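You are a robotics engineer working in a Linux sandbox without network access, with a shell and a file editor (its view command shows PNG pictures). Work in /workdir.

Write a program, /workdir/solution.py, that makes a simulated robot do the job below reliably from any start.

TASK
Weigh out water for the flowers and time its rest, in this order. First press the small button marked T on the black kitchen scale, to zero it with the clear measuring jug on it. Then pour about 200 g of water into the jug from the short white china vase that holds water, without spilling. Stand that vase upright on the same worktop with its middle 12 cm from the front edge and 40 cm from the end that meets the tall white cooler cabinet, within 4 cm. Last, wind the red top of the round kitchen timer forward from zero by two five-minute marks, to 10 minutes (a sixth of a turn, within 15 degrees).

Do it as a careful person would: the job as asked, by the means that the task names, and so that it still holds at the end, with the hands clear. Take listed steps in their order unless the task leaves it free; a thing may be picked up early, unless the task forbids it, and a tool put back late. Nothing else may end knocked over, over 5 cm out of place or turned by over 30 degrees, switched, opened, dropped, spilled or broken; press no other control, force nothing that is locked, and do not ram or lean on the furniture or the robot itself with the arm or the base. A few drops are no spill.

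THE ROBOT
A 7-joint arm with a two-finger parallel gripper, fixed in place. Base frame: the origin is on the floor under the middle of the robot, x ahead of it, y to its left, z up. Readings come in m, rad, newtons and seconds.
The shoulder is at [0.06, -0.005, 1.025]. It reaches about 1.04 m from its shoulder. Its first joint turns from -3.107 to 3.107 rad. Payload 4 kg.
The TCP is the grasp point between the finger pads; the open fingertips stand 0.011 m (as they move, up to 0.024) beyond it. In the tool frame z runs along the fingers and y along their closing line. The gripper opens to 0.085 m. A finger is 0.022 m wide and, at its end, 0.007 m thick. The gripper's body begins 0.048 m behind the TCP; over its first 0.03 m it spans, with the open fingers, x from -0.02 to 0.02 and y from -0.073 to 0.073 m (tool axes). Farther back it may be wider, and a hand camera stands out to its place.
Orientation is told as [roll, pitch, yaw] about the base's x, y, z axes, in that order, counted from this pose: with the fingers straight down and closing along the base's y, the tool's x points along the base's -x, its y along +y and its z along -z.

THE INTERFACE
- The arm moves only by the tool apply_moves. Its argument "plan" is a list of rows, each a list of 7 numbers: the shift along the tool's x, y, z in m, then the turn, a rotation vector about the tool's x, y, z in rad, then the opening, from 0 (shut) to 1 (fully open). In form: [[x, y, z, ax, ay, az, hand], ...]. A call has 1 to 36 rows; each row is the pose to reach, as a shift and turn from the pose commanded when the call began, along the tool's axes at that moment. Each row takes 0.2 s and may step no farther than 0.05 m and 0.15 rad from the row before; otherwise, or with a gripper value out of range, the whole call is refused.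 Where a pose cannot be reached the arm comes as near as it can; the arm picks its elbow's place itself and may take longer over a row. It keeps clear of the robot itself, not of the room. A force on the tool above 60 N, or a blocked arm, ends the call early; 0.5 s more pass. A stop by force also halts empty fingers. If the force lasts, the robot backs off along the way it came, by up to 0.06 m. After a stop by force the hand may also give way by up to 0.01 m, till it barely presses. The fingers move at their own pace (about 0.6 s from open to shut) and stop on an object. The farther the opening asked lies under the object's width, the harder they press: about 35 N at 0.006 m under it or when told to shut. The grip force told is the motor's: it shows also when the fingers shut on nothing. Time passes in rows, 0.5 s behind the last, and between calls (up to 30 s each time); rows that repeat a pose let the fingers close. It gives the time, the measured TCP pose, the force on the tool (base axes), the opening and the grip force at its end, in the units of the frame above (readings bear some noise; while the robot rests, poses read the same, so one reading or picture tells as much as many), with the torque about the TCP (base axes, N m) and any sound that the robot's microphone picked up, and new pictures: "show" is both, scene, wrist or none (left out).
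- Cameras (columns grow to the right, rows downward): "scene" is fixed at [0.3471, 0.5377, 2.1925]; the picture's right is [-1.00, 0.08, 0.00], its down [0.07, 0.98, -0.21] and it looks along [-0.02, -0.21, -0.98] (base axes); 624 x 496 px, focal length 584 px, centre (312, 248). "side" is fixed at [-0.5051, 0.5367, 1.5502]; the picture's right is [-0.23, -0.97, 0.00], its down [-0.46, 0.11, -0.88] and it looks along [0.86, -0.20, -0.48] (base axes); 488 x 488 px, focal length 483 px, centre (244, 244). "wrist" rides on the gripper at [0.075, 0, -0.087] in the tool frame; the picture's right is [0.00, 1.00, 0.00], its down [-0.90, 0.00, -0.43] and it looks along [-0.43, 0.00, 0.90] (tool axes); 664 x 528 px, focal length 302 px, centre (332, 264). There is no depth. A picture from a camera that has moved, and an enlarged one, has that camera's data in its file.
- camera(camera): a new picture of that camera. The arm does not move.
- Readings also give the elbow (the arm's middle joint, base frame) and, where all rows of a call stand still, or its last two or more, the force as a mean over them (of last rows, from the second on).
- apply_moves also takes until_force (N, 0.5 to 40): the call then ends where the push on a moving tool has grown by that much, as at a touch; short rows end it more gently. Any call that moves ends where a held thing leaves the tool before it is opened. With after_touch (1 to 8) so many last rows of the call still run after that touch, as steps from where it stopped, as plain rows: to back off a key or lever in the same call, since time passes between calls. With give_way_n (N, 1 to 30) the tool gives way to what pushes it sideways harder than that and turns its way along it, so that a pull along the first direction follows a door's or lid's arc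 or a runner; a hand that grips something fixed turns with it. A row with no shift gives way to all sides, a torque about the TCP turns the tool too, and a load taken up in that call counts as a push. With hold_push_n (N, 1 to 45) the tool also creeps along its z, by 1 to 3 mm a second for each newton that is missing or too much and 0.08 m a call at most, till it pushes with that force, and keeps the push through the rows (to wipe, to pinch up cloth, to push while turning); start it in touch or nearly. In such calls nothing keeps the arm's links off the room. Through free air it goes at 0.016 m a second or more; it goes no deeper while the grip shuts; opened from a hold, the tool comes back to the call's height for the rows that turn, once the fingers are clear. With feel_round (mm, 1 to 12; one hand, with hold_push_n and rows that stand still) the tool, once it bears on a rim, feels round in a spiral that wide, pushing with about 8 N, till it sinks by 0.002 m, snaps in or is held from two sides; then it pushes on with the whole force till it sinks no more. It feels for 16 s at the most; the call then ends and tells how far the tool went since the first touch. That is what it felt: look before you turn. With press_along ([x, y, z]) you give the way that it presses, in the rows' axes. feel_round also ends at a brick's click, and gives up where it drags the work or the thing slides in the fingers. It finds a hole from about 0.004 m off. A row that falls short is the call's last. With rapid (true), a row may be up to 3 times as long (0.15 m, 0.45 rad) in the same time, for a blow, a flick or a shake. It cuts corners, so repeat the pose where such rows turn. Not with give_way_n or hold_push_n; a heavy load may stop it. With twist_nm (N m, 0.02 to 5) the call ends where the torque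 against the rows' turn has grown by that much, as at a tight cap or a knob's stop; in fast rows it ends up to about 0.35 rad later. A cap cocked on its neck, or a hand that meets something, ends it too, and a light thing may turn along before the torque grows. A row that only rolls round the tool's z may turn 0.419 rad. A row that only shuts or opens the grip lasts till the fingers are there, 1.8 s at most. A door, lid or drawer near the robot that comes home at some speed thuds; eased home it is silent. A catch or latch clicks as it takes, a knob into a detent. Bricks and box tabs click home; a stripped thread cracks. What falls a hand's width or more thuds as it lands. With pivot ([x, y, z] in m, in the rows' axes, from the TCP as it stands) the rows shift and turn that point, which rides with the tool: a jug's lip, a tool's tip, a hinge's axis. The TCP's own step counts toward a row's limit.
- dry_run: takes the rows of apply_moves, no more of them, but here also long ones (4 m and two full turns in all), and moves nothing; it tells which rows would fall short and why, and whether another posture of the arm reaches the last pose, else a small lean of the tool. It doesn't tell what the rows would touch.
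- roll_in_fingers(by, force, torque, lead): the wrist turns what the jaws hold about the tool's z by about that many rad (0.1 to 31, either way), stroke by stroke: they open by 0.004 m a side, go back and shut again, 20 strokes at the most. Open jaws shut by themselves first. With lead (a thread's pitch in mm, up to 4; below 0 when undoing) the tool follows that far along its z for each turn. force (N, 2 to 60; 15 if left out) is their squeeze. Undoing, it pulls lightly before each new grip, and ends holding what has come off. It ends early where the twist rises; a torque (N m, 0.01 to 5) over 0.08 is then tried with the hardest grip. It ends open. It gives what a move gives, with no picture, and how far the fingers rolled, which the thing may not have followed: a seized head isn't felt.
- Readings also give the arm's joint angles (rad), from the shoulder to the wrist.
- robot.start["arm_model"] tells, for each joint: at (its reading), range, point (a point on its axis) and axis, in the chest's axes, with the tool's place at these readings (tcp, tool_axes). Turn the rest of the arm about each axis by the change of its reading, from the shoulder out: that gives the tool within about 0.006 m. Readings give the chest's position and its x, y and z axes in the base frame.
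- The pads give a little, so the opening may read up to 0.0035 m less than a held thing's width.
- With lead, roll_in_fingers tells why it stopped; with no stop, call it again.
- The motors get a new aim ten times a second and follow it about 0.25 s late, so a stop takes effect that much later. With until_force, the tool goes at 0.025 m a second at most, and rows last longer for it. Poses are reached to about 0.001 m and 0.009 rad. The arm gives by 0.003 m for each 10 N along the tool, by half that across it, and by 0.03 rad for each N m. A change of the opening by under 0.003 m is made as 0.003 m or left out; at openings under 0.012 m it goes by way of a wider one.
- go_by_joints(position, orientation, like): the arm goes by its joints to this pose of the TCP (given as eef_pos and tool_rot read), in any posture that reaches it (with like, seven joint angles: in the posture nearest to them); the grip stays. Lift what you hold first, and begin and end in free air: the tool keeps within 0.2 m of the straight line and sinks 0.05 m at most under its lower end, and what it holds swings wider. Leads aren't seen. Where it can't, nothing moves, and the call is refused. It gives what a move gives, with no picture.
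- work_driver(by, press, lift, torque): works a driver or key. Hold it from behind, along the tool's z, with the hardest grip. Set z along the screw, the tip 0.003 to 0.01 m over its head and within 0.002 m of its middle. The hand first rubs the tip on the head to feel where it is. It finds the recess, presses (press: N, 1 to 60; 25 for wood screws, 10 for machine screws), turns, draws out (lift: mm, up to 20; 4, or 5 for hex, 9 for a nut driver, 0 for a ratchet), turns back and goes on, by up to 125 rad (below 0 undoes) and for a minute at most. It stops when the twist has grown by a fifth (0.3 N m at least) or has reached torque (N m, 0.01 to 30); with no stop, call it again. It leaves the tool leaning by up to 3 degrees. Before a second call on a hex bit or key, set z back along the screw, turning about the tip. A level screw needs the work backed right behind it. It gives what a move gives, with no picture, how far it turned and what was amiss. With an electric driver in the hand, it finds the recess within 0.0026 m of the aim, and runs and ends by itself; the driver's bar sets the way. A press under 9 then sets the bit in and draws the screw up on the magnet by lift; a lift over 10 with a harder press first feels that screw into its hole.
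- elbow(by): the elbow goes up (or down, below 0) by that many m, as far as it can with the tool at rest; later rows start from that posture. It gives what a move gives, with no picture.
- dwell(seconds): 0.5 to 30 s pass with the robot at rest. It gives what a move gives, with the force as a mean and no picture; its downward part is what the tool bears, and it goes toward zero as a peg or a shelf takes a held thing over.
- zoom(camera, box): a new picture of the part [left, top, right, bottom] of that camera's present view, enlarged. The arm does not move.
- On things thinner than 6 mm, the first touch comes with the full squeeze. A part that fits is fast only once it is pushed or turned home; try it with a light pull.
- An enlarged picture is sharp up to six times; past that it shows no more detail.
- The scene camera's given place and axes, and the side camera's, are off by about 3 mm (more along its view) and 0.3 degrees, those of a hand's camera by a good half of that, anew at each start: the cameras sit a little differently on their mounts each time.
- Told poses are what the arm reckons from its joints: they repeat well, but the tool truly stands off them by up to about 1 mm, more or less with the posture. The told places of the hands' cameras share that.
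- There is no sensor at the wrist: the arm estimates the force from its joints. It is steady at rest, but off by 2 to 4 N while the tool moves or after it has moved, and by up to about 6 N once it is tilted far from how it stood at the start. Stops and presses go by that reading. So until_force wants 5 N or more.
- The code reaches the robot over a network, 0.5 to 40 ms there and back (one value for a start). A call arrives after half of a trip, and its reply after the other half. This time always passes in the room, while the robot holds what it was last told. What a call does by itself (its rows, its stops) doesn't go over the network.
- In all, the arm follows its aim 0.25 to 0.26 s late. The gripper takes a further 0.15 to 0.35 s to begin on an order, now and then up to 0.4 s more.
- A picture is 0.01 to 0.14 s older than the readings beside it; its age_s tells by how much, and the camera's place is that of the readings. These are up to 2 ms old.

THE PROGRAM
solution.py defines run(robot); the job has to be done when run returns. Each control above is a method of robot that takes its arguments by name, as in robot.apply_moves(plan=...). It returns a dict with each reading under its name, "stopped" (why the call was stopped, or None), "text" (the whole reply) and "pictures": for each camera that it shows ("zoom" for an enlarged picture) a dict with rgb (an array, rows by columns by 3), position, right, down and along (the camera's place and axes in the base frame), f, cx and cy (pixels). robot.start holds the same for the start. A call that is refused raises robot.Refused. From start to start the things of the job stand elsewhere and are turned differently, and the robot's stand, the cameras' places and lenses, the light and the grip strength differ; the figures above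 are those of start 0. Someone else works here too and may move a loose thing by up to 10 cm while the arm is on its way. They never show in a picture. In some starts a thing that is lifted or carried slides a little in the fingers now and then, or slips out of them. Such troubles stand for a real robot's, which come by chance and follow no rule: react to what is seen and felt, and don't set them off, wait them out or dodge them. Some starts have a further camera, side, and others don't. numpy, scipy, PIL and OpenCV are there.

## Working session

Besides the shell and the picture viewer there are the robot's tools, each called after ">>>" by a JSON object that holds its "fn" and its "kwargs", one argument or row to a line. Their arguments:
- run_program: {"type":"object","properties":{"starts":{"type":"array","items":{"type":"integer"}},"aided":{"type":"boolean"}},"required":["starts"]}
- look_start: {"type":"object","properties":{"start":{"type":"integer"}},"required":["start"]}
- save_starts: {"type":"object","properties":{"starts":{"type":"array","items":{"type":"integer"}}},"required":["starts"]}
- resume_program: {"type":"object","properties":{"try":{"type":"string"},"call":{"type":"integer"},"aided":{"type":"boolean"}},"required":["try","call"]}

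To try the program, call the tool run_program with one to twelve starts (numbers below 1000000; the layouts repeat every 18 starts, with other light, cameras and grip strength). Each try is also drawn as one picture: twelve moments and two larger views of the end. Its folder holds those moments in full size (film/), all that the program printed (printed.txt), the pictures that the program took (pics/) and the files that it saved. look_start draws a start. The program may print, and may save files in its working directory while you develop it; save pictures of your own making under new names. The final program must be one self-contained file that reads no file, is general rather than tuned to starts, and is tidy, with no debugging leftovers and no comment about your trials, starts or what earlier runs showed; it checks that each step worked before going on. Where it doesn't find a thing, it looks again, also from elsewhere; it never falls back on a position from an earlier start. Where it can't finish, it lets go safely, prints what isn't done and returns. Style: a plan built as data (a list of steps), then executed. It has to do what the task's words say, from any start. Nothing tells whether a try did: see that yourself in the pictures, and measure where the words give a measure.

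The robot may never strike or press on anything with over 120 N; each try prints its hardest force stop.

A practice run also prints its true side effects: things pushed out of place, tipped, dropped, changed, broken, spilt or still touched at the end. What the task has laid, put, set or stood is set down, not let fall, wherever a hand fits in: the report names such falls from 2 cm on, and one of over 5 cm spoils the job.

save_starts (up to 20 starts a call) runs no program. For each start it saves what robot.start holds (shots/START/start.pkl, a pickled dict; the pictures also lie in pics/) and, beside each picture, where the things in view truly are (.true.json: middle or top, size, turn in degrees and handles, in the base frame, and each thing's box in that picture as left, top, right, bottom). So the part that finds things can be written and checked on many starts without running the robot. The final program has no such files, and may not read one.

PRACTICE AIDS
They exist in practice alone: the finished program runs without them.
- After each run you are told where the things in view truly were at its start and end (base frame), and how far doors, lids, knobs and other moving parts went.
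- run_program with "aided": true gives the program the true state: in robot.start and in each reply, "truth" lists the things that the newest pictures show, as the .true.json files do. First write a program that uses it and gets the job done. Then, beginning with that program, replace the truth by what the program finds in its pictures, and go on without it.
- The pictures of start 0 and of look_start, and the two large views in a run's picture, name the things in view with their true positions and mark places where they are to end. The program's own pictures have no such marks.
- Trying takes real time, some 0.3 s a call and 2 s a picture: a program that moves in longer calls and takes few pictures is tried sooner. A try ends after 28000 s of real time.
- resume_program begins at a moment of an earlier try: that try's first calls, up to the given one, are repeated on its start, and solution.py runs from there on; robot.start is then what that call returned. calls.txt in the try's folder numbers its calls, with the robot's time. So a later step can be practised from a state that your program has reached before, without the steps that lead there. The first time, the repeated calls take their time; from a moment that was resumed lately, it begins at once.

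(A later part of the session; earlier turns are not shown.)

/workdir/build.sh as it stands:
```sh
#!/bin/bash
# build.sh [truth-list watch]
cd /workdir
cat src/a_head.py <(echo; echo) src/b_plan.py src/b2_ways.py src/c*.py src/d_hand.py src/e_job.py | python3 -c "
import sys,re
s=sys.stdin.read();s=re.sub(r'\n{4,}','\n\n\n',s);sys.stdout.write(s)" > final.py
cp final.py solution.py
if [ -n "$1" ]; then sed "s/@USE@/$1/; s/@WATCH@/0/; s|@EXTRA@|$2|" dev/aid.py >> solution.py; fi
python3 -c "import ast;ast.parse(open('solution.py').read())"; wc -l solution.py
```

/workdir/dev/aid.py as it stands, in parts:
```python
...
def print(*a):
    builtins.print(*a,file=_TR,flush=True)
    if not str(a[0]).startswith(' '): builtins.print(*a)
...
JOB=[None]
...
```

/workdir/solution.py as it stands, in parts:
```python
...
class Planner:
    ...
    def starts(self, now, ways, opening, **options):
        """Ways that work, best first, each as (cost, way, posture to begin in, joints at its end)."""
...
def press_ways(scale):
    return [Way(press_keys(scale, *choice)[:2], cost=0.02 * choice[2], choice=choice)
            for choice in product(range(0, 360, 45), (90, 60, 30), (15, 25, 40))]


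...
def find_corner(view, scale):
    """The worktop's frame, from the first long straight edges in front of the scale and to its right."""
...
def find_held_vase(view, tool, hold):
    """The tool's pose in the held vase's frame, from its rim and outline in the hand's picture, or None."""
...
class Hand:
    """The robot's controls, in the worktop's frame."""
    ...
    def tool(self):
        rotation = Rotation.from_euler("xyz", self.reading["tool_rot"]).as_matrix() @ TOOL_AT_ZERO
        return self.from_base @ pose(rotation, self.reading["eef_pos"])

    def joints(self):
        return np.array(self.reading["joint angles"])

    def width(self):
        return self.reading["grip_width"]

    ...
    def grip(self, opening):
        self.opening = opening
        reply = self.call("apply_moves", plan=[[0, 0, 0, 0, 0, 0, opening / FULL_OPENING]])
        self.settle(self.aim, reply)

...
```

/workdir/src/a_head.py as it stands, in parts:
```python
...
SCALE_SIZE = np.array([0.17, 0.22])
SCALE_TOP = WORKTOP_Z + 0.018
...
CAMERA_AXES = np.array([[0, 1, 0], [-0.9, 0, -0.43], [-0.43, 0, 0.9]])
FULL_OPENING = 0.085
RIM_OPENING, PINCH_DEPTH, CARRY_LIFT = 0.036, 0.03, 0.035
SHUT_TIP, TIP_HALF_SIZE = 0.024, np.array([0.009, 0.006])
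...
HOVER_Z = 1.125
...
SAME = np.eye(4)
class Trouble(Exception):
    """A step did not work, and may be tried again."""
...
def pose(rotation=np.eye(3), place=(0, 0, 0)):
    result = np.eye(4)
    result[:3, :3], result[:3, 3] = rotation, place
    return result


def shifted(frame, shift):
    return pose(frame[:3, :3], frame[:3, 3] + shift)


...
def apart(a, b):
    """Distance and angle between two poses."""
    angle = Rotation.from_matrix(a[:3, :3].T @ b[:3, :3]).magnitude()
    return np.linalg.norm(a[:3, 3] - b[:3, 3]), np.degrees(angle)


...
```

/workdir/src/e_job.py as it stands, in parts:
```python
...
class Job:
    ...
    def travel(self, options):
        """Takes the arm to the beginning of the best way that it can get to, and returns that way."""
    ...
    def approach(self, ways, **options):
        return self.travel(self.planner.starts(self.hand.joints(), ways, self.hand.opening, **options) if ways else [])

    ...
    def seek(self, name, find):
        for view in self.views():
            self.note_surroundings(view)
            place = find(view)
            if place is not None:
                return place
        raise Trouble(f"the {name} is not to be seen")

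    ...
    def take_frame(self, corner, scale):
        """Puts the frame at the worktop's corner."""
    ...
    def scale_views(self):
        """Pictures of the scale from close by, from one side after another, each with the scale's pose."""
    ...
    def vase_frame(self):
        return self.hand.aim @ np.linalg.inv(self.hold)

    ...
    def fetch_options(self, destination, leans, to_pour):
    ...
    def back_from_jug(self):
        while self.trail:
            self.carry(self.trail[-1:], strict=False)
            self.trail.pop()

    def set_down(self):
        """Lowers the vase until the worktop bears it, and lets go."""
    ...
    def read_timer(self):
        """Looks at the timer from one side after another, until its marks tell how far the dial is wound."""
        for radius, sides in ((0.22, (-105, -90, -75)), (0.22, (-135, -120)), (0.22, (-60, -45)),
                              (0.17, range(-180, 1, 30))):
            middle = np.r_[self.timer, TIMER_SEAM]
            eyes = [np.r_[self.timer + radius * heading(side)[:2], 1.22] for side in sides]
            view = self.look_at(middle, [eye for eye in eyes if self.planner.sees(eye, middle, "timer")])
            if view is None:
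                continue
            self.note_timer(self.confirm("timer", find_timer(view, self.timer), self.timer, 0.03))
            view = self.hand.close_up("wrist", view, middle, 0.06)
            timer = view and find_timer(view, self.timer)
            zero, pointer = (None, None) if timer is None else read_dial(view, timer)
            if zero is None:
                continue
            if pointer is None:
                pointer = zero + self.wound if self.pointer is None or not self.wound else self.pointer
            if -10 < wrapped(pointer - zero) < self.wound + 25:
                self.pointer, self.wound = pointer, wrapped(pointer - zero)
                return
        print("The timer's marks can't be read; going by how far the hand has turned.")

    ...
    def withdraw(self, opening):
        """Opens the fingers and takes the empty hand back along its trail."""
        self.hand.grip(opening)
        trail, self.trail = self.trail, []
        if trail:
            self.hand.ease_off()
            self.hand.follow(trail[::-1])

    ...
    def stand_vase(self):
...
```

```bash
cd /workdir && python3 - <<'EOF'
def sub(f,a,b):
    s=open(f).read();assert s.count(a)==1,(a,s.count(a));open(f,'w').write(s.replace(a,b))
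f='src/e_job.py'
sub(f,"pointer = zero + self.wound if self.pointer is None or not self.wound else self.pointer","pointer = zero + self.wound if self.pointer is None or self.wound < 5 else self.pointer")
EOF
./build.sh; sed -n '907,1400p' solution.py
```

```text
1391 solution.py
# ---------------------------------------------------------------- the job

class Job:
    """The steps of the job, and what is known about the things."""

    def __init__(self, robot):
        self.start = robot.start
        self.hand = Hand(robot)
        self.planner = None
        self.fixed = {}
        self.scale = self.jug = self.vase = self.timer = None
        self.hold = self.pinch = None
        self.trail = []
        self.grams = self.weighed_tilt = 0
        self.pointer = None
        self.wound = 0

    # ---- getting about and looking

    def travel(self, options):
        """Takes the arm to the beginning of the best way that it can get to, and returns that way."""
        hand, planner = self.hand, self.planner
        for _, way, posture, _ in options[:8]:
            route = planner.route(hand.joints(), posture, hand.opening)
            if route is None:
                continue
            stops = np.vstack([planner.strides(a, b) for a, b in zip([hand.joints()] + route, route)])
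            tools = [*planner.arm.forward(stops)[0][:-1], way.keys[0] @ way.hold]
            for tool, stop in zip(tools, stops):
                hand.swing(tool, stop)
            return way
        raise Trouble("there is no clear way for the arm")

    def approach(self, ways, **options):
        return self.travel(self.planner.starts(self.hand.joints(), ways, self.hand.opening, **options) if ways else [])

    def look_at(self, points, eyes):
        """A picture of the points from one of the eyes, or None if none can be had."""
        ways = look_ways(points, eyes)
        options = self.planner.starts(self.hand.joints(), ways, self.hand.opening) if ways else []
        if not options:
            return None
        self.travel(options)
        return self.hand.view("wrist")

    def views(self):
        """Pictures of the worktop: from the hand at one place after another, then from the fixed cameras."""
        for x in (-0.55, -0.7, -0.35):
            points = [[x + side, y, WORKTOP_Z] for side in (-0.17, 0.17) for y in (0.17, 0.47)]
            view = self.look_at(points, [[x + shift, y, 1.32] for shift in (-0.05, 0.05) for y in (0.05, 0.15)])
            if view:
                yield view
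        for camera in self.fixed:
            yield self.hand.view(camera)

    def seek(self, name, find):
        for view in self.views():
            self.note_surroundings(view)
            place = find(view)
            if place is not None:
                return place
        raise Trouble(f"the {name} is not to be seen")

    @staticmethod
    def confirm(name, seen, expected, tolerance):
        if seen is None or np.linalg.norm(seen - expected) > tolerance:
            raise Trouble(f"the {name} is not where it was")
        return seen

    def note_scale(self, scale):
        self.scale = scale
        corners = carried(scale, [[x * SCALE_SIZE[0] / 2, y * SCALE_SIZE[1] / 2, 0] for x in (-1, 1) for y in (-1, 1)])
        self.planner.boxes["scale"] = (*corners.min(0)[:2], 0, *corners.max(0))

    def note_jug(self, place):
        self.jug, spout = place, self.scale[:2, 0]
        self.planner.note("jug", place, JUG_RIM_RADIUS, JUG_TOP)
        self.planner.note("jug spout", place + (JUG_SPOUT - 0.012) * spout, 0.012, JUG_TOP)
        self.planner.note("jug handle", place - 0.085 * spout, 0.018, JUG_TOP - 0.01)

    def note_vase(self, place):
        self.vase = place
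        self.planner.note("vase", place, VASE_RADIUS, VASE_TOP)

    def note_timer(self, place):
        self.timer = place
        self.planner.note("timer", place, TIMER_RADIUS, TIMER_TOP)

    def note_surroundings(self, view):
        """Takes in the things that the arm or the vase might run into."""
        timer, tin = find_timer(view), find_tin(view)
        if timer is not None:
            self.note_timer(timer)
        if tin is not None:
            self.planner.note("tin", tin, TIN_RADIUS, TIN_TOP)
            self.planner.note("tin knob", tin, 0.012, TIN_KNOB_TOP)

    def take_frame(self, corner, scale):
        """Puts the frame at the worktop's corner."""
        self.hand.use_frame(self.hand.to_base @ corner)
        self.planner = Planner(self.start, self.hand.from_base)
        self.fixed = {camera: View(picture, self.hand.from_base)
                      for camera, picture in self.start["pictures"].items() if camera != "wrist"}
        self.note_scale(np.linalg.inv(corner) @ scale)
        self.note_jug(self.scale[:2, 3])

    def spot_scale(self):
        """A picture that shows the scale, and its pose there. The hand draws back where it is in the way."""
        hand = self.hand
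        for _ in range(2):
            for camera in self.start["pictures"]:
                view = hand.view(camera)
                scale = find_scale(view)
                if scale is not None:
                    return view, scale
            inward = (carried(hand.from_base, self.start["chest position"]) - hand.aim[:3, 3]) * [1, 1, 0]
            hand.follow([shifted(hand.aim, 0.13 * inward + 0.03 * Z)])
        raise Trouble("the scale is not to be seen")

    def scale_views(self):
        """Pictures of the scale from close by, from one side after another, each with the scale's pose."""
        for shift in ([0, -0.09], [-0.08, -0.12], [-0.14, -0.03]):
            points = carried(self.scale, [BUTTON_ON_SCALE, [0, 0.08, 0], [-0.08, -0.09, 0]])
            view = self.look_at(points, [[*(self.scale[:2, 3] + shift), 1.26]])
            scale = view and find_scale(view, self.scale)
            if scale is not None:
                yield view, scale

    def look_at_jug(self):
        for view, scale in self.scale_views():
            self.note_scale(scale)
            jug = find_jug(view, scale)
            if jug is not None:
                return self.note_jug(jug)
        raise Trouble("the jug is not to be seen on the scale")

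    def check_jug(self):
        """Makes sure that the jug is where it was, or else that the scale is and shows the same."""
        jug = find_jug(self.hand.view("wrist"), self.scale)
        if jug is not None and np.linalg.norm(jug - self.jug) < 0.02:
            return
        if jug is not None or self.weigh() is None:
            self.jug = None
            raise Trouble("the jug is not where it was")

    def weigh(self):
        """What the display shows to any camera, or None."""
        display = carried(self.scale, DISPLAY_ON_SCALE)
        for camera in [*self.fixed, "wrist"]:
            view = self.hand.close_up(camera, self.fixed.get(camera) or self.hand.view(camera), display, 0.06)
            grams = read_display(view, self.scale) if view else None
            if grams is not None and grams > self.grams - 10:
                return grams
        return None

    # ---- handling the vase

    def vase_frame(self):
        return self.hand.aim @ np.linalg.inv(self.hold)

    def carry(self, keys, strict=True, **pace):
        """Leads the vase through the keys, and after each looks how it sits in the fingers."""
        hand = self.hand
        for key in keys:
            if np.less(apart(self.vase_frame(), key), (0.0005, 0.05)).all():
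                continue
            hand.follow([key], self.hold, **{"speed": 0.08, "spin": 14, **pace})
            if hand.width() < 0.002:
                self.hold, self.trail = None, []
                raise Trouble("the vase has left the fingers")
            seen = find_held_vase(hand.view("wrist"), hand.tool(), self.hold)
            if seen is not None and np.greater(apart(seen, self.hold), (0.008, 5)).any():
                self.hold = seen
            if strict and (self.hold[2, 3] > -0.009 or apart(self.hold, self.pinch)[1] > 12):
                raise Trouble("the vase has slid in the fingers")

    def best_pours(self, joints, fetches):
        """For each fetch, ended at its joints, the best way to pour and its cost."""
        pours = [pour_ways(self.jug, fetch.keys[-1], fetch.hold) for fetch in fetches]
        corners = [DISPLAY_ON_SCALE + [x * 0.027, y * 0.01, 0] for x in (-1, 1) for y in (-1, 1)]
        watch = (self.fixed["scene"].eye, carried(self.scale, corners), 4)
        costs, _ = self.planner.rate(np.repeat(joints, len(pours[0]), 0), sum(pours, []), 0.006,
                                     ignore=["vase"], vase=True, watch=watch)
        return [(row.min(), ways[row.argmin()]) for row, ways in zip(costs.reshape(len(pours), -1), pours)]

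    def fetch_options(self, destination, leans, to_pour):
        options = self.planner.starts(self.hand.joints(), fetch_ways(self.vase, destination, leans), RIM_OPENING,
                                      ignore=["vase"], vase=True)
        if not to_pour or not options:
            return options
        kinds = {}
        for option in options:
            kinds.setdefault((option[1].hold.tobytes(), *np.round(option[3][[2, 6]] / 0.4)), option)
        options = list(kinds.values())[:30]
        pours = self.best_pours([option[3] for option in options], [option[1] for option in options])
        options = [(cost + more, *rest) for (cost, *rest), (more, _) in zip(options, pours) if np.isfinite(more)]
        return sorted(options, key=lambda option: option[0])

    def take_vase(self, destination, to_pour=False):
        """Brings the vase to the destination. One that is hard to get at is stood there and taken anew."""
        self.note_vase(self.seek("vase", find_vase))
        self.hand.grip(RIM_OPENING)
        options = self.fetch_options(destination, [0, -8, 8], to_pour)
        if not options or options[0][0] > (10 if to_pour else 6):
            self.fetch(self.fetch_options(destination, [0, -15, 15, -30, 30], False))
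            self.set_down()
            options = self.fetch_options(destination, [0, -8, 8], to_pour)
        return self.fetch(options)

    def fetch(self, options):
        """Pinches the vase's rim and carries it along the best of the options, which it returns."""
        hand = self.hand
        way = self.travel(options)
        self.note_vase(self.confirm("vase", find_vase(hand.view("wrist"), self.vase), self.vase, 0.02))
        hand.follow([vase_upright(self.vase, PINCH_DEPTH + 0.035, way.choice)], way.hold)
        self.note_vase(self.confirm("vase", find_vase(hand.view("wrist"), self.vase), self.vase, 0.006))
        standing = vase_upright(self.vase, 0, way.choice)
        if hand.feel(standing @ way.hold, 7):
            raise Trouble("the fingers met something on the way to the vase's rim")
        hand.grip(0.013)
        hand.grip(0)
        if not 0.002 < hand.width() < 0.014:
            raise Trouble("the fingers missed the vase's wall")
        self.hold, self.pinch, self.trail = way.hold, way.hold, []
        self.carry([shifted(standing, (way.keys[2][2, 3] - VASE_TOP) * Z)], speed=0.03)
        self.carry(way.keys[3:])
        return way

    def back_from_jug(self):
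        while self.trail:
            self.carry(self.trail[-1:], strict=False)
            self.trail.pop()

    def set_down(self):
        """Lowers the vase until the worktop bears it, and lets go."""
        hand, frame = self.hand, self.vase_frame()
        place, azimuth = frame[:2, 3], bearing(frame[:, 0])
        self.carry([vase_upright(place, min(CARRY_LIFT, frame[2, 3] - VASE_TOP), azimuth)], strict=False)
        for force in (5, 8):
            hand.feel(vase_upright(place, -0.025, azimuth) @ self.hold, force, step=0.002)
            if self.vase_frame()[2, 3] < VASE_TOP + 0.012:
                break
        hand.grip(0.013)
        hand.grip(RIM_OPENING)
        self.hold = None
        self.note_vase(place)
        hand.follow([hovering(shifted(hand.aim, 0.06 * Z))], speed=0.06)

    def free_spot(self):
        """The goal, or a spot close to it that leaves the hand more room at the timer."""
        if self.timer is None:
            return VASE_GOAL
        away = VASE_GOAL - self.timer
        distance = np.linalg.norm(away) + 1e-6
        return VASE_GOAL + away / distance * np.clip(0.16 - distance, 0, 0.014)

    def peek(self):
        """Backs the vase off until a camera sees the display, reads it, and brings the vase back."""
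        grams, passed = None, []
        while grams is None and self.trail:
            self.carry(self.trail[-1:])
            passed.append(self.trail.pop())
            grams = self.weigh()
        if grams is None:
            raise Trouble("the display can't be read")
        for key in reversed(passed):
            self.carry([key])
            self.trail.append(key)
        return grams

    def settled_weight(self):
        """The scale's reading once the stream has died down, or None if no camera sees it."""
        grams = self.grams
        for _ in range(4):
            self.hand.wait(2.0)
            before, grams = grams, self.weigh()
            if grams is None or grams - before <= 2 or not 0.75 * WATER_GRAMS < grams < WATER_GRAMS:
                break
        return grams

    # ---- handling the timer

    def read_timer(self):
        """Looks at the timer from one side after another, until its marks tell how far the dial is wound."""
        for radius, sides in ((0.22, (-105, -90, -75)), (0.22, (-135, -120)), (0.22, (-60, -45)),
                              (0.17, range(-180, 1, 30))):
            middle = np.r_[self.timer, TIMER_SEAM]
            eyes = [np.r_[self.timer + radius * heading(side)[:2], 1.22] for side in sides]
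            view = self.look_at(middle, [eye for eye in eyes if self.planner.sees(eye, middle, "timer")])
            if view is None:
                continue
            self.note_timer(self.confirm("timer", find_timer(view, self.timer), self.timer, 0.03))
            view = self.hand.close_up("wrist", view, middle, 0.06)
            timer = view and find_timer(view, self.timer)
            zero, pointer = (None, None) if timer is None else read_dial(view, timer)
            if zero is None:
                continue
            if pointer is None:
                pointer = zero + self.wound if self.pointer is None or self.wound < 5 else self.pointer
            if -10 < wrapped(pointer - zero) < self.wound + 25:
                self.pointer, self.wound = pointer, wrapped(pointer - zero)
                return
        print("The timer's marks can't be read; going by how far the hand has turned.")

    def turn_dial(self, angle):
        """Grips the dial, presses the timer down so that its base stays, and turns by the angle or a part of it."""
        hand = self.hand
        options = []
        for ways in dial_ways(self.timer, angle):
            options += self.planner.starts(hand.joints(), ways, FULL_OPENING, ignore=["timer"])
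            options.sort(key=lambda option: option[0])
            if options and options[0][0] < 2.5:
                break
        choice = self.travel(options).choice
        self.note_timer(self.confirm("timer", find_timer(hand.view("wrist"), self.timer), self.timer, 0.02))
        hand.follow(dial_keys(self.timer, *choice)[1:2])
        self.note_timer(self.confirm("timer", find_timer(hand.view("wrist"), self.timer), self.timer, 0.008))
        keys = dial_keys(self.timer, *choice)
        self.trail = keys[:2]
        if hand.feel(keys[2], 7):
            raise Trouble("the fingers met something on the way to the dial")
        hand.grip(2 * TIMER_RADIUS - 0.011)
        if abs(hand.width() - 2 * TIMER_RADIUS) > 0.005:
            raise Trouble("the fingers missed the dial")
        press = {"hold_push_n": 13, "press_along": (-hand.aim[2, :3]).tolist()}
        hand.send([hand.aim] * 6, **press)
        axis, before = pose(place=carried(hand.aim, 0.008 * Z)), hand.tool()
        try:
            hand.follow([axis @ pose(turn(Z, -choice[2]))], np.linalg.inv(axis) @ hand.aim, spin=18, **press)
        finally:
            self.wound += wrapped(bearing(before[:, 1]) - bearing(hand.tool()[:, 1])) - 2
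        self.trail = keys[:-3:-1]
        self.withdraw(FULL_OPENING)

    def withdraw(self, opening):
        """Opens the fingers and takes the empty hand back along its trail."""
        self.hand.grip(opening)
        trail, self.trail = self.trail, []
        if trail:
            self.hand.ease_off()
            self.hand.follow(trail[::-1])

    # ---- the steps

    def survey(self):
        """Finds the scale and the worktop's corner, first from afar and then from close by."""
        view, scale = self.spot_scale()
        corner = find_corner(view, scale)
        if corner is None:
            # Until the corner is seen, the room is taken to begin just beyond the scale.
            corner = scale @ pose(place=[SCALE_SIZE[0] / 2 + 0.05, -SCALE_SIZE[1] / 2 - 0.05, -SCALE_TOP])
        self.take_frame(corner, scale)
        for view, scale in self.scale_views():
            corner = find_corner(view, scale)
            if corner is not None:
                return self.take_frame(corner, scale)
        raise Trouble("the worktop's corner is not to be seen")

    def zero_scale(self):
        """Presses the button with the shut fingertips, and reads the display."""
        hand = self.hand
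        hand.grip(0)
        way = self.approach(press_ways(self.scale), ignore=["scale"])
        scale = find_scale(hand.view("wrist"), self.scale)
        if scale is None or apart(scale, self.scale)[0] > 0.01:
            self.look_at_jug()
            raise Trouble("the scale is not where it was")
        over, above, pressed = press_keys(self.scale, *way.choice)
        hand.follow([above])
        hand.feel(pressed, 9, step=0.002)
        hand.follow([above, over])
        self.look_at_jug()
        if self.weigh() != 0:
            raise Trouble("the scale does not show zero")

    def pour(self):
        """Tilts the vase over the jug bit by bit, and reads the scale in between."""
        just_seen = self.jug is None
        if just_seen:
            self.look_at_jug()
        fetch = self.take_vase(np.array([self.jug[0] - 0.21, 0.09]), to_pour=True)
        if not just_seen:
            self.check_jug()
        (cost, way), = self.best_pours([self.hand.joints()], [fetch])
        if not np.isfinite(cost):
            raise Trouble("there is no clear way to the jug")
        self.trail = [way.keys[0]]
        for key in way.keys[1:4]:
            self.carry([key])
            self.trail.append(key)
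        tilt, azimuth = way.choice
        self.weighed_tilt = max(self.weighed_tilt, tilt)
        while self.grams < WATER_GRAMS - 2:
            if tilt > 92:
                raise Trouble("the vase is empty")
            limit = self.weighed_tilt + max(0.3, 0.85 * (WATER_GRAMS - self.grams) / GRAMS_PER_DEGREE)
            tilt = min(limit, max(tilt, self.weighed_tilt) + 5.5)
            self.carry([vase_over(self.jug, tilt, azimuth)], spin=3.5)
            grams = self.settled_weight()
            if grams is None and tilt == limit:
                grams = self.peek()
            if grams is not None:
                self.grams, self.weighed_tilt = grams, tilt
        self.back_from_jug()
        self.grams = self.weigh() or self.grams
        if self.grams < WATER_GRAMS - 10:
            raise Trouble("there is too little in the jug")
        print(f"The scale shows {self.grams} g" + (", which is too much." if self.grams > WATER_GRAMS + 15 else "."))

    def stand_vase(self):
        spot = self.free_spot()
        if self.hold is None:
            self.take_vase(spot)
        frame = self.vase_frame()
        ways = [Way([frame, vase_upright(spot, frame[2, 3] - VASE_TOP, azimuth), vase_upright(spot, 0, azimuth)],
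                    self.hold, 0.004 * abs(azimuth)) for azimuth in range(-60, 61, 20)]
        costs, _ = self.planner.rate(np.tile(self.hand.joints(), (len(ways), 1)), ways, RIM_OPENING,
                                     ignore=["vase"], vase=True)
        if not np.isfinite(costs.min()):
            raise Trouble("there is no clear way to the vase's place")
        self.carry(ways[costs.argmin()].keys[1:2], strict=False)
        self.set_down()
        seen = find_vase(self.hand.view("wrist"), spot)
        self.note_vase(self.seek("vase", find_vase) if seen is None else seen)
        miss = np.linalg.norm(self.vase - VASE_GOAL)
        if miss > 0.03:
            raise Trouble("the vase stands off its place")
        print(f"The vase stands {100 * miss:.1f} cm from its place.")

    def wind_timer(self):
        """Turns the dial stroke by stroke, and reads its marks before and after each."""
        self.hand.grip(FULL_OPENING)
        self.note_timer(self.seek("timer", find_timer))
        for _ in range(6):
            self.read_timer()
            if abs(TIMER_TURN - self.wound) < 7:
                print(f"The timer's dial is wound by {self.wound:.0f} degrees.")
                return
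            self.turn_dial(TIMER_TURN - self.wound + 2)
        raise Trouble("the dial does not follow the fingers")

    def let_go(self):
        """Stands the vase down if it is held, frees the fingers and lifts the hand over the things."""
        hand = self.hand
        for _ in range(3):
            try:
                if self.hold is not None:
                    self.back_from_jug()
                    self.set_down()
                elif self.planner and hand.aim[2, 3] < HOVER_Z - 0.005:
                    self.withdraw(FULL_OPENING if hand.opening > RIM_OPENING else RIM_OPENING)
                    hand.follow([hovering(hand.aim)], speed=0.06)
                return
            except Trouble as trouble:
                print(f"While letting go: {trouble}.")

    def attempt(self, step):
        for _ in range(step.tries):
            try:
                step.action(self)
                return True
            except Trouble as trouble:
                print(f"Could not {step.words}: {trouble}.")
                self.let_go()
        return False


Step = namedtuple("Step", "words action tries")

PLAN = [
    Step("find the scale on its worktop", Job.survey, 3),
    Step("zero the scale", Job.zero_scale, 4),
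    Step("pour the water", Job.pour, 6),
    Step("stand the vase in its place", Job.stand_vase, 4),
    Step("wind the timer", Job.wind_timer, 5),
]


def run(robot):
    job = Job(robot)
    for number, step in enumerate(PLAN):
        if not job.attempt(step):
            print("Not done: " + "; ".join(left.words for left in PLAN[number:]) + ".")
            return
    print("The job is done.")
```

```bash
cd /workdir && python3 - <<'EOF'
def sub(a,b):
    global s
    assert s.count(a)==1,(a,s.count(a));s=s.replace(a,b)
def between(a,b,new):
    global s
    i=s.index(a);j=s.index(b,i);s=s[:i]+new+s[j:]
f='src/e_job.py';s=open(f).read()
between("    def carry(self","    def best_pours",'''    def check_hold(self):
        """Takes in how the vase sits in the fingers. Returns whether it still sits well."""
        hand = self.hand
        if hand.width() < EMPTY_WIDTH:
            self.hold, self.trail = None, []
            raise Trouble("the vase has left the fingers")
        seen = find_held_vase(hand.view("wrist"), hand.tool(), self.hold)
        if seen is not None and np.greater(apart(seen, self.hold), (0.008, 5)).any():
            self.hold = seen
        return self.hold[2, 3] < -0.009 and apart(self.hold, self.pinch)[1] < 12

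    def carry(self, keys, strict=True, speed=0.08, spin=14):
        """Leads the vase through the keys. With strict, a vase that has slid far ends the move."""
        for key in keys:
            if np.less(apart(self.vase_frame(), key), (0.0005, 0.05)).all():
                continue
            self.hand.follow([key], self.hold, speed, spin)
            if not self.check_hold() and strict:
                raise Trouble("the vase has slid in the fingers")

''')
sub("if not 0.002 < hand.width() < 0.014:","if not EMPTY_WIDTH < hand.width() < 0.014:")
sub('''                if self.hold is not None:
                    self.back_from_jug()
                    self.set_down()
                elif self.planner and hand.aim[2, 3] < HOVER_Z - 0.005:
                    self.withdraw(FULL_OPENING if hand.opening > RIM_OPENING else RIM_OPENING)
''','''                if self.hold is not None:
                    hand.grip(0)
                    self.check_hold()
                    self.back_from_jug()
                    self.set_down()
                elif self.planner and hand.aim[2, 3] < HOVER_Z - 0.005:
                    if hand.width() > EMPTY_WIDTH:
                        self.withdraw(FULL_OPENING if hand.opening > RIM_OPENING else RIM_OPENING)
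''')
sub("self.weighed_tilt = max(self.weighed_tilt, tilt)","self.weighed_tilt = max(self.weighed_tilt - 2, tilt)")
between('''        corner = find_corner(view, scale)
        if corner is None:
            # Until''',"    def zero_scale",'''        corner = find_corner(view, scale)
        # Until the corner is seen, the room is taken to begin just beyond the scale.
        beyond = scale @ pose(place=[SCALE_SIZE[0] / 2 + 0.05, -SCALE_SIZE[1] / 2 - 0.05, -SCALE_TOP])
        self.take_frame(beyond if corner is None else corner, scale)
        for view, scale in self.scale_views():
            closer = find_corner(view, scale)
            if closer is not None:
                self.take_frame(closer, scale)
                if corner is None or np.less(apart(closer, SAME), (0.03, 2.5)).all():
                    return
                corner = closer
        if corner is None:
            raise Trouble("the worktop's corner is not to be seen")

''')
sub('''    def approach(self, ways, **options):
        return self.travel(self.planner.starts(self.hand.joints(), ways, self.hand.opening, **options) if ways else [])

''','')
sub('way = self.approach(press_ways(self.scale), ignore=["scale"])','way = self.travel(self.planner.starts(hand.joints(), press_ways(self.scale), 0, ignore=["scale"]))')
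sub('''    def stand_vase(self):
''','''    def stand_vase(self):
        """Sets the vase down in its place, and looks where it stands."""
''')
sub('''    def fetch_options(self, destination, leans, to_pour):
''','''    def fetch_options(self, destination, leans, to_pour):
        """Ways to fetch the vase, best first; with to_pour, the pouring that would follow counts too."""
''')
sub('''    def seek(self, name, find):
''','''    def seek(self, name, find):
        """The place of a thing, from the first picture that shows it."""
''')
sub('''        self.hold = self.pinch = None
        self.trail = []
''','''        # The tool's pose in the held vase's frame, now and as it was gripped.
        self.hold = self.pinch = None
        # The poses that lead back from the jug or from the dial, the nearest last.
        self.trail = []
''')
sub('''        self.pointer = None
        self.wound = 0
''','''        self.pointer, self.wound = None, 0
''')
open(f,'w').write(s)
f='src/a_head.py';s=open(f).read()
sub("FULL_OPENING = 0.085\n","FULL_OPENING, EMPTY_WIDTH = 0.085, 0.002\n")
open(f,'w').write(s)
EOF
cat > dev/faults2.py <<'EOF'

# ======== injected faults
FAULT=dict(carry=0)
_follow=Hand.follow
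def follow(self,keys,*a,**k):
    _follow(self,keys,*a,**k);job=JOB[0]
    if job.hold is not None:
        FAULT['carry']+=1
        if FAULT['carry']==2:
            print('FAULT: slip out');inward=-job.vase_frame()[:3,0];self.grip(0.025);A=self.aim
            _follow(self,[shifted(A,.03*Z),shifted(A,.03*Z+.016*inward)]);self.grip(0);_follow(self,[shifted(A,.016*inward)])
            raise Trouble('a move was stopped: injected')
        if job.grams>120 and not FAULT.get('late'):
            FAULT['late']=1;print('FAULT: stop in the pour');raise Trouble('a move was stopped: injected')
Hand.follow=follow
EOF
./build.sh none && cat dev/faults2.py >> solution.py
```

```text
1512 solution.py
```

>>> {"fn": "run_program", "kwargs": {
  "starts": [2,16],
  "aided": true
}}

```text
start 2: the program ran to its end; ended at 358 s after 177 calls; force stops 0; side effects: none; picture: runs/019_start2/film.png
truly, at the start (base frame, m): kitchen scale tare button middle [0.579, 0.134, 0.929], slid to -0.0 (shut 0.0, open 0.002); china posy vase middle [0.393, 0.559, 0.99], turned 151.0 degrees; measuring jug middle [0.603, 0.256, 1.0], turned 135.0 degrees; right sink unit worktop top [0.545, 0.499, 0.91], turned -45.0 degrees; dial middle [0.218, 0.578, 0.958], turned to 0.0 degrees (shut 0.0, open 355.0); kitchen scale middle [0.601, 0.233, 0.919], turned -45.0 degrees
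truly, at the end (base frame, m): kitchen scale tare button middle [0.579, 0.134, 0.929], slid to -0.0 (shut 0.0, open 0.002); china posy vase middle [0.395, 0.378, 0.99], turned -121.0 degrees; measuring jug middle [0.603, 0.256, 1.0], turned 135.0 degrees; right sink unit worktop top [0.545, 0.499, 0.91], turned -45.0 degrees; dial middle [0.218, 0.579, 0.958], turned to 60.9 degrees (shut 0.0, open 355.0); kitchen timer middle [0.218, 0.579, 0.927], turned 153.0 degrees; teaspoon middle [0.339, 0.721, 0.917], turned 135.0 degrees
truly, parts that move: kitchen scale tare button slides from 0 (shut) to 2 (open) mm: -0 at the start, -0 to 1.7 on the way, -0 at the end; dial turns from 0 (shut) to 355 (open) degrees: 0 at the start, 0 to 62.3 on the way, 60.9 at the end; kettle lid turns from 0 (shut) to 82 (open) degrees: -0 at the start, -0 to -0 on the way, -0 at the end; top sink unit drawer slides from 0 (shut) to 475 (open) mm: 0 at the start, 0 to 0 on the way, 0 at the end; kettle switch turns from 0 (shut) to 14 (open) degrees: 0 at the start, 0 to 0 on the way, 0 at the end
FAULT: slip out
Could not pour the water: a move was stopped: injected.
While letting go: the vase has left the fingers.
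FAULT: stop in the pour
Could not pour the water: a move was stopped: injected.
The scale shows 201 g.
The vase stands 0.2 cm from its place.
The timer's dial is wound by 60 degrees.
The job is done.

start 16: the program ran to its end; ended at 335 s after 198 calls; force stops 0; side effects: none; picture: runs/019_start16/film.png
truly, at the start (base frame, m): kitchen scale tare button middle [0.404, -0.315, 0.929], slid to -0.0 (shut 0.0, open 0.002); china posy vase middle [0.461, 0.103, 0.99], turned -175.0 degrees; measuring jug middle [0.508, -0.245, 1.0], turned 90.0 degrees; right sink unit worktop top [0.638, -0.032, 0.91], turned -90.0 degrees; dial middle [0.656, 0.138, 0.958], turned to 0.0 degrees (shut 0.0, open 355.0); kitchen scale middle [0.49, -0.26, 0.919], turned -90.0 degrees; kitchen timer middle [0.656, 0.138, 0.927], turned 128.0 degrees; top sink unit drawer middle [0.575, -0.089, 0.787], slid to 0.0 (shut 0.0, open 0.475); lid middle [0.75, -0.02, 0.998], turned -90.0 degrees; flower food tin middle [0.75, -0.02, 0.95], turned -90.0 degrees
truly, at the end (base frame, m): kitchen scale tare button middle [0.404, -0.315, 0.929], slid to -0.0 (shut 0.0, open 0.002); china posy vase middle [0.443, -0.011, 0.99], turned -154.0 degrees; measuring jug middle [0.508, -0.245, 1.0], turned 90.0 degrees; right sink unit worktop top [0.638, -0.032, 0.91], turned -90.0 degrees; dial middle [0.658, 0.138, 0.958], turned to 57.6 degrees (shut 0.0, open 355.0); kitchen timer middle [0.658, 0.138, 0.927], turned 125.0 degrees; teaspoon middle [0.65, 0.27, 0.917], turned 90.0 degrees; lid middle [0.75, -0.02, 0.998], turned -90.0 degrees; flower food tin middle [0.75, -0.02, 0.95], turned -90.0 degrees; sponge middle [0.79, 0.18, 0.926]
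truly, parts that move: kitchen scale tare button slides from 0 (shut) to 2 (open) mm: -0 at the start, -0 to 1.6 on the way, -0 at the end; dial turns from 0 (shut) to 355 (open) degrees: 0 at the start, 0 to 58.9 on the way, 57.6 at the end; top sink unit drawer slides from 0 (shut) to 475 (open) mm: 0 at the start, 0 to 0 on the way, 0 at the end; kettle lid turns from 0 (shut) to 82 (open) degrees: -0 at the start, -0 to -0 on the way, -0 at the end; kettle switch turns from 0 (shut) to 14 (open) degrees: 0 at the start, 0 to 0 on the way, 0 at the end
FAULT: slip out
Could not pour the water: a move was stopped: injected.
While letting go: the vase has left the fingers.
FAULT: stop in the pour
Could not pour the water: a move was stopped: injected.
The scale shows 202 g.
The vase stands 0.4 cm from its place.
The timer's dial is wound by 61 degrees.
The job is done.
```

```bash
cd /workdir && ls && cat build.sh && ./build.sh && wc -l solution.py && cmp solution.py final.py && awk 'length>120' solution.py | wc -l && python3 -m pyflakes solution.py; python3 -c "import ast;ast.parse(open('solution.py').read())"
```

```text
build.sh
chk.py
dev
ds.py
final.py
glyph.py
lg.py
lib.py
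mk.sh
mock.py
mont.py
ov.py
pics
pm.py
prof.py
rnd.py
runs
shots
sm.sh
solution.py
src
src_bak1
start0
t.py
t1.py
t2.py
t3.py
t4.py
t5.py
t5b.py
t6.py
t7.py
t8.py
t9.py
tr.py
tr2.py
v
why.py
zz.py
#!/bin/bash
# build.sh [truth-list watch]
cd /workdir
cat src/a_head.py <(echo; echo) src/b_plan.py src/b2_ways.py src/c*.py src/d_hand.py src/e_job.py | python3 -c "
import sys,re
s=sys.stdin.read();s=re.sub(r'\n{4,}','\n\n\n',s);sys.stdout.write(s)" > final.py
cp final.py solution.py
if [ -n "$1" ]; then sed "s/@USE@/$1/; s/@WATCH@/0/; s|@EXTRA@|$2|" dev/aid.py >> solution.py; fi
python3 -c "import ast;ast.parse(open('solution.py').read())"; wc -l solution.py
1402 solution.py
1402 solution.py
0
python3.13: No module named pyflakes
```

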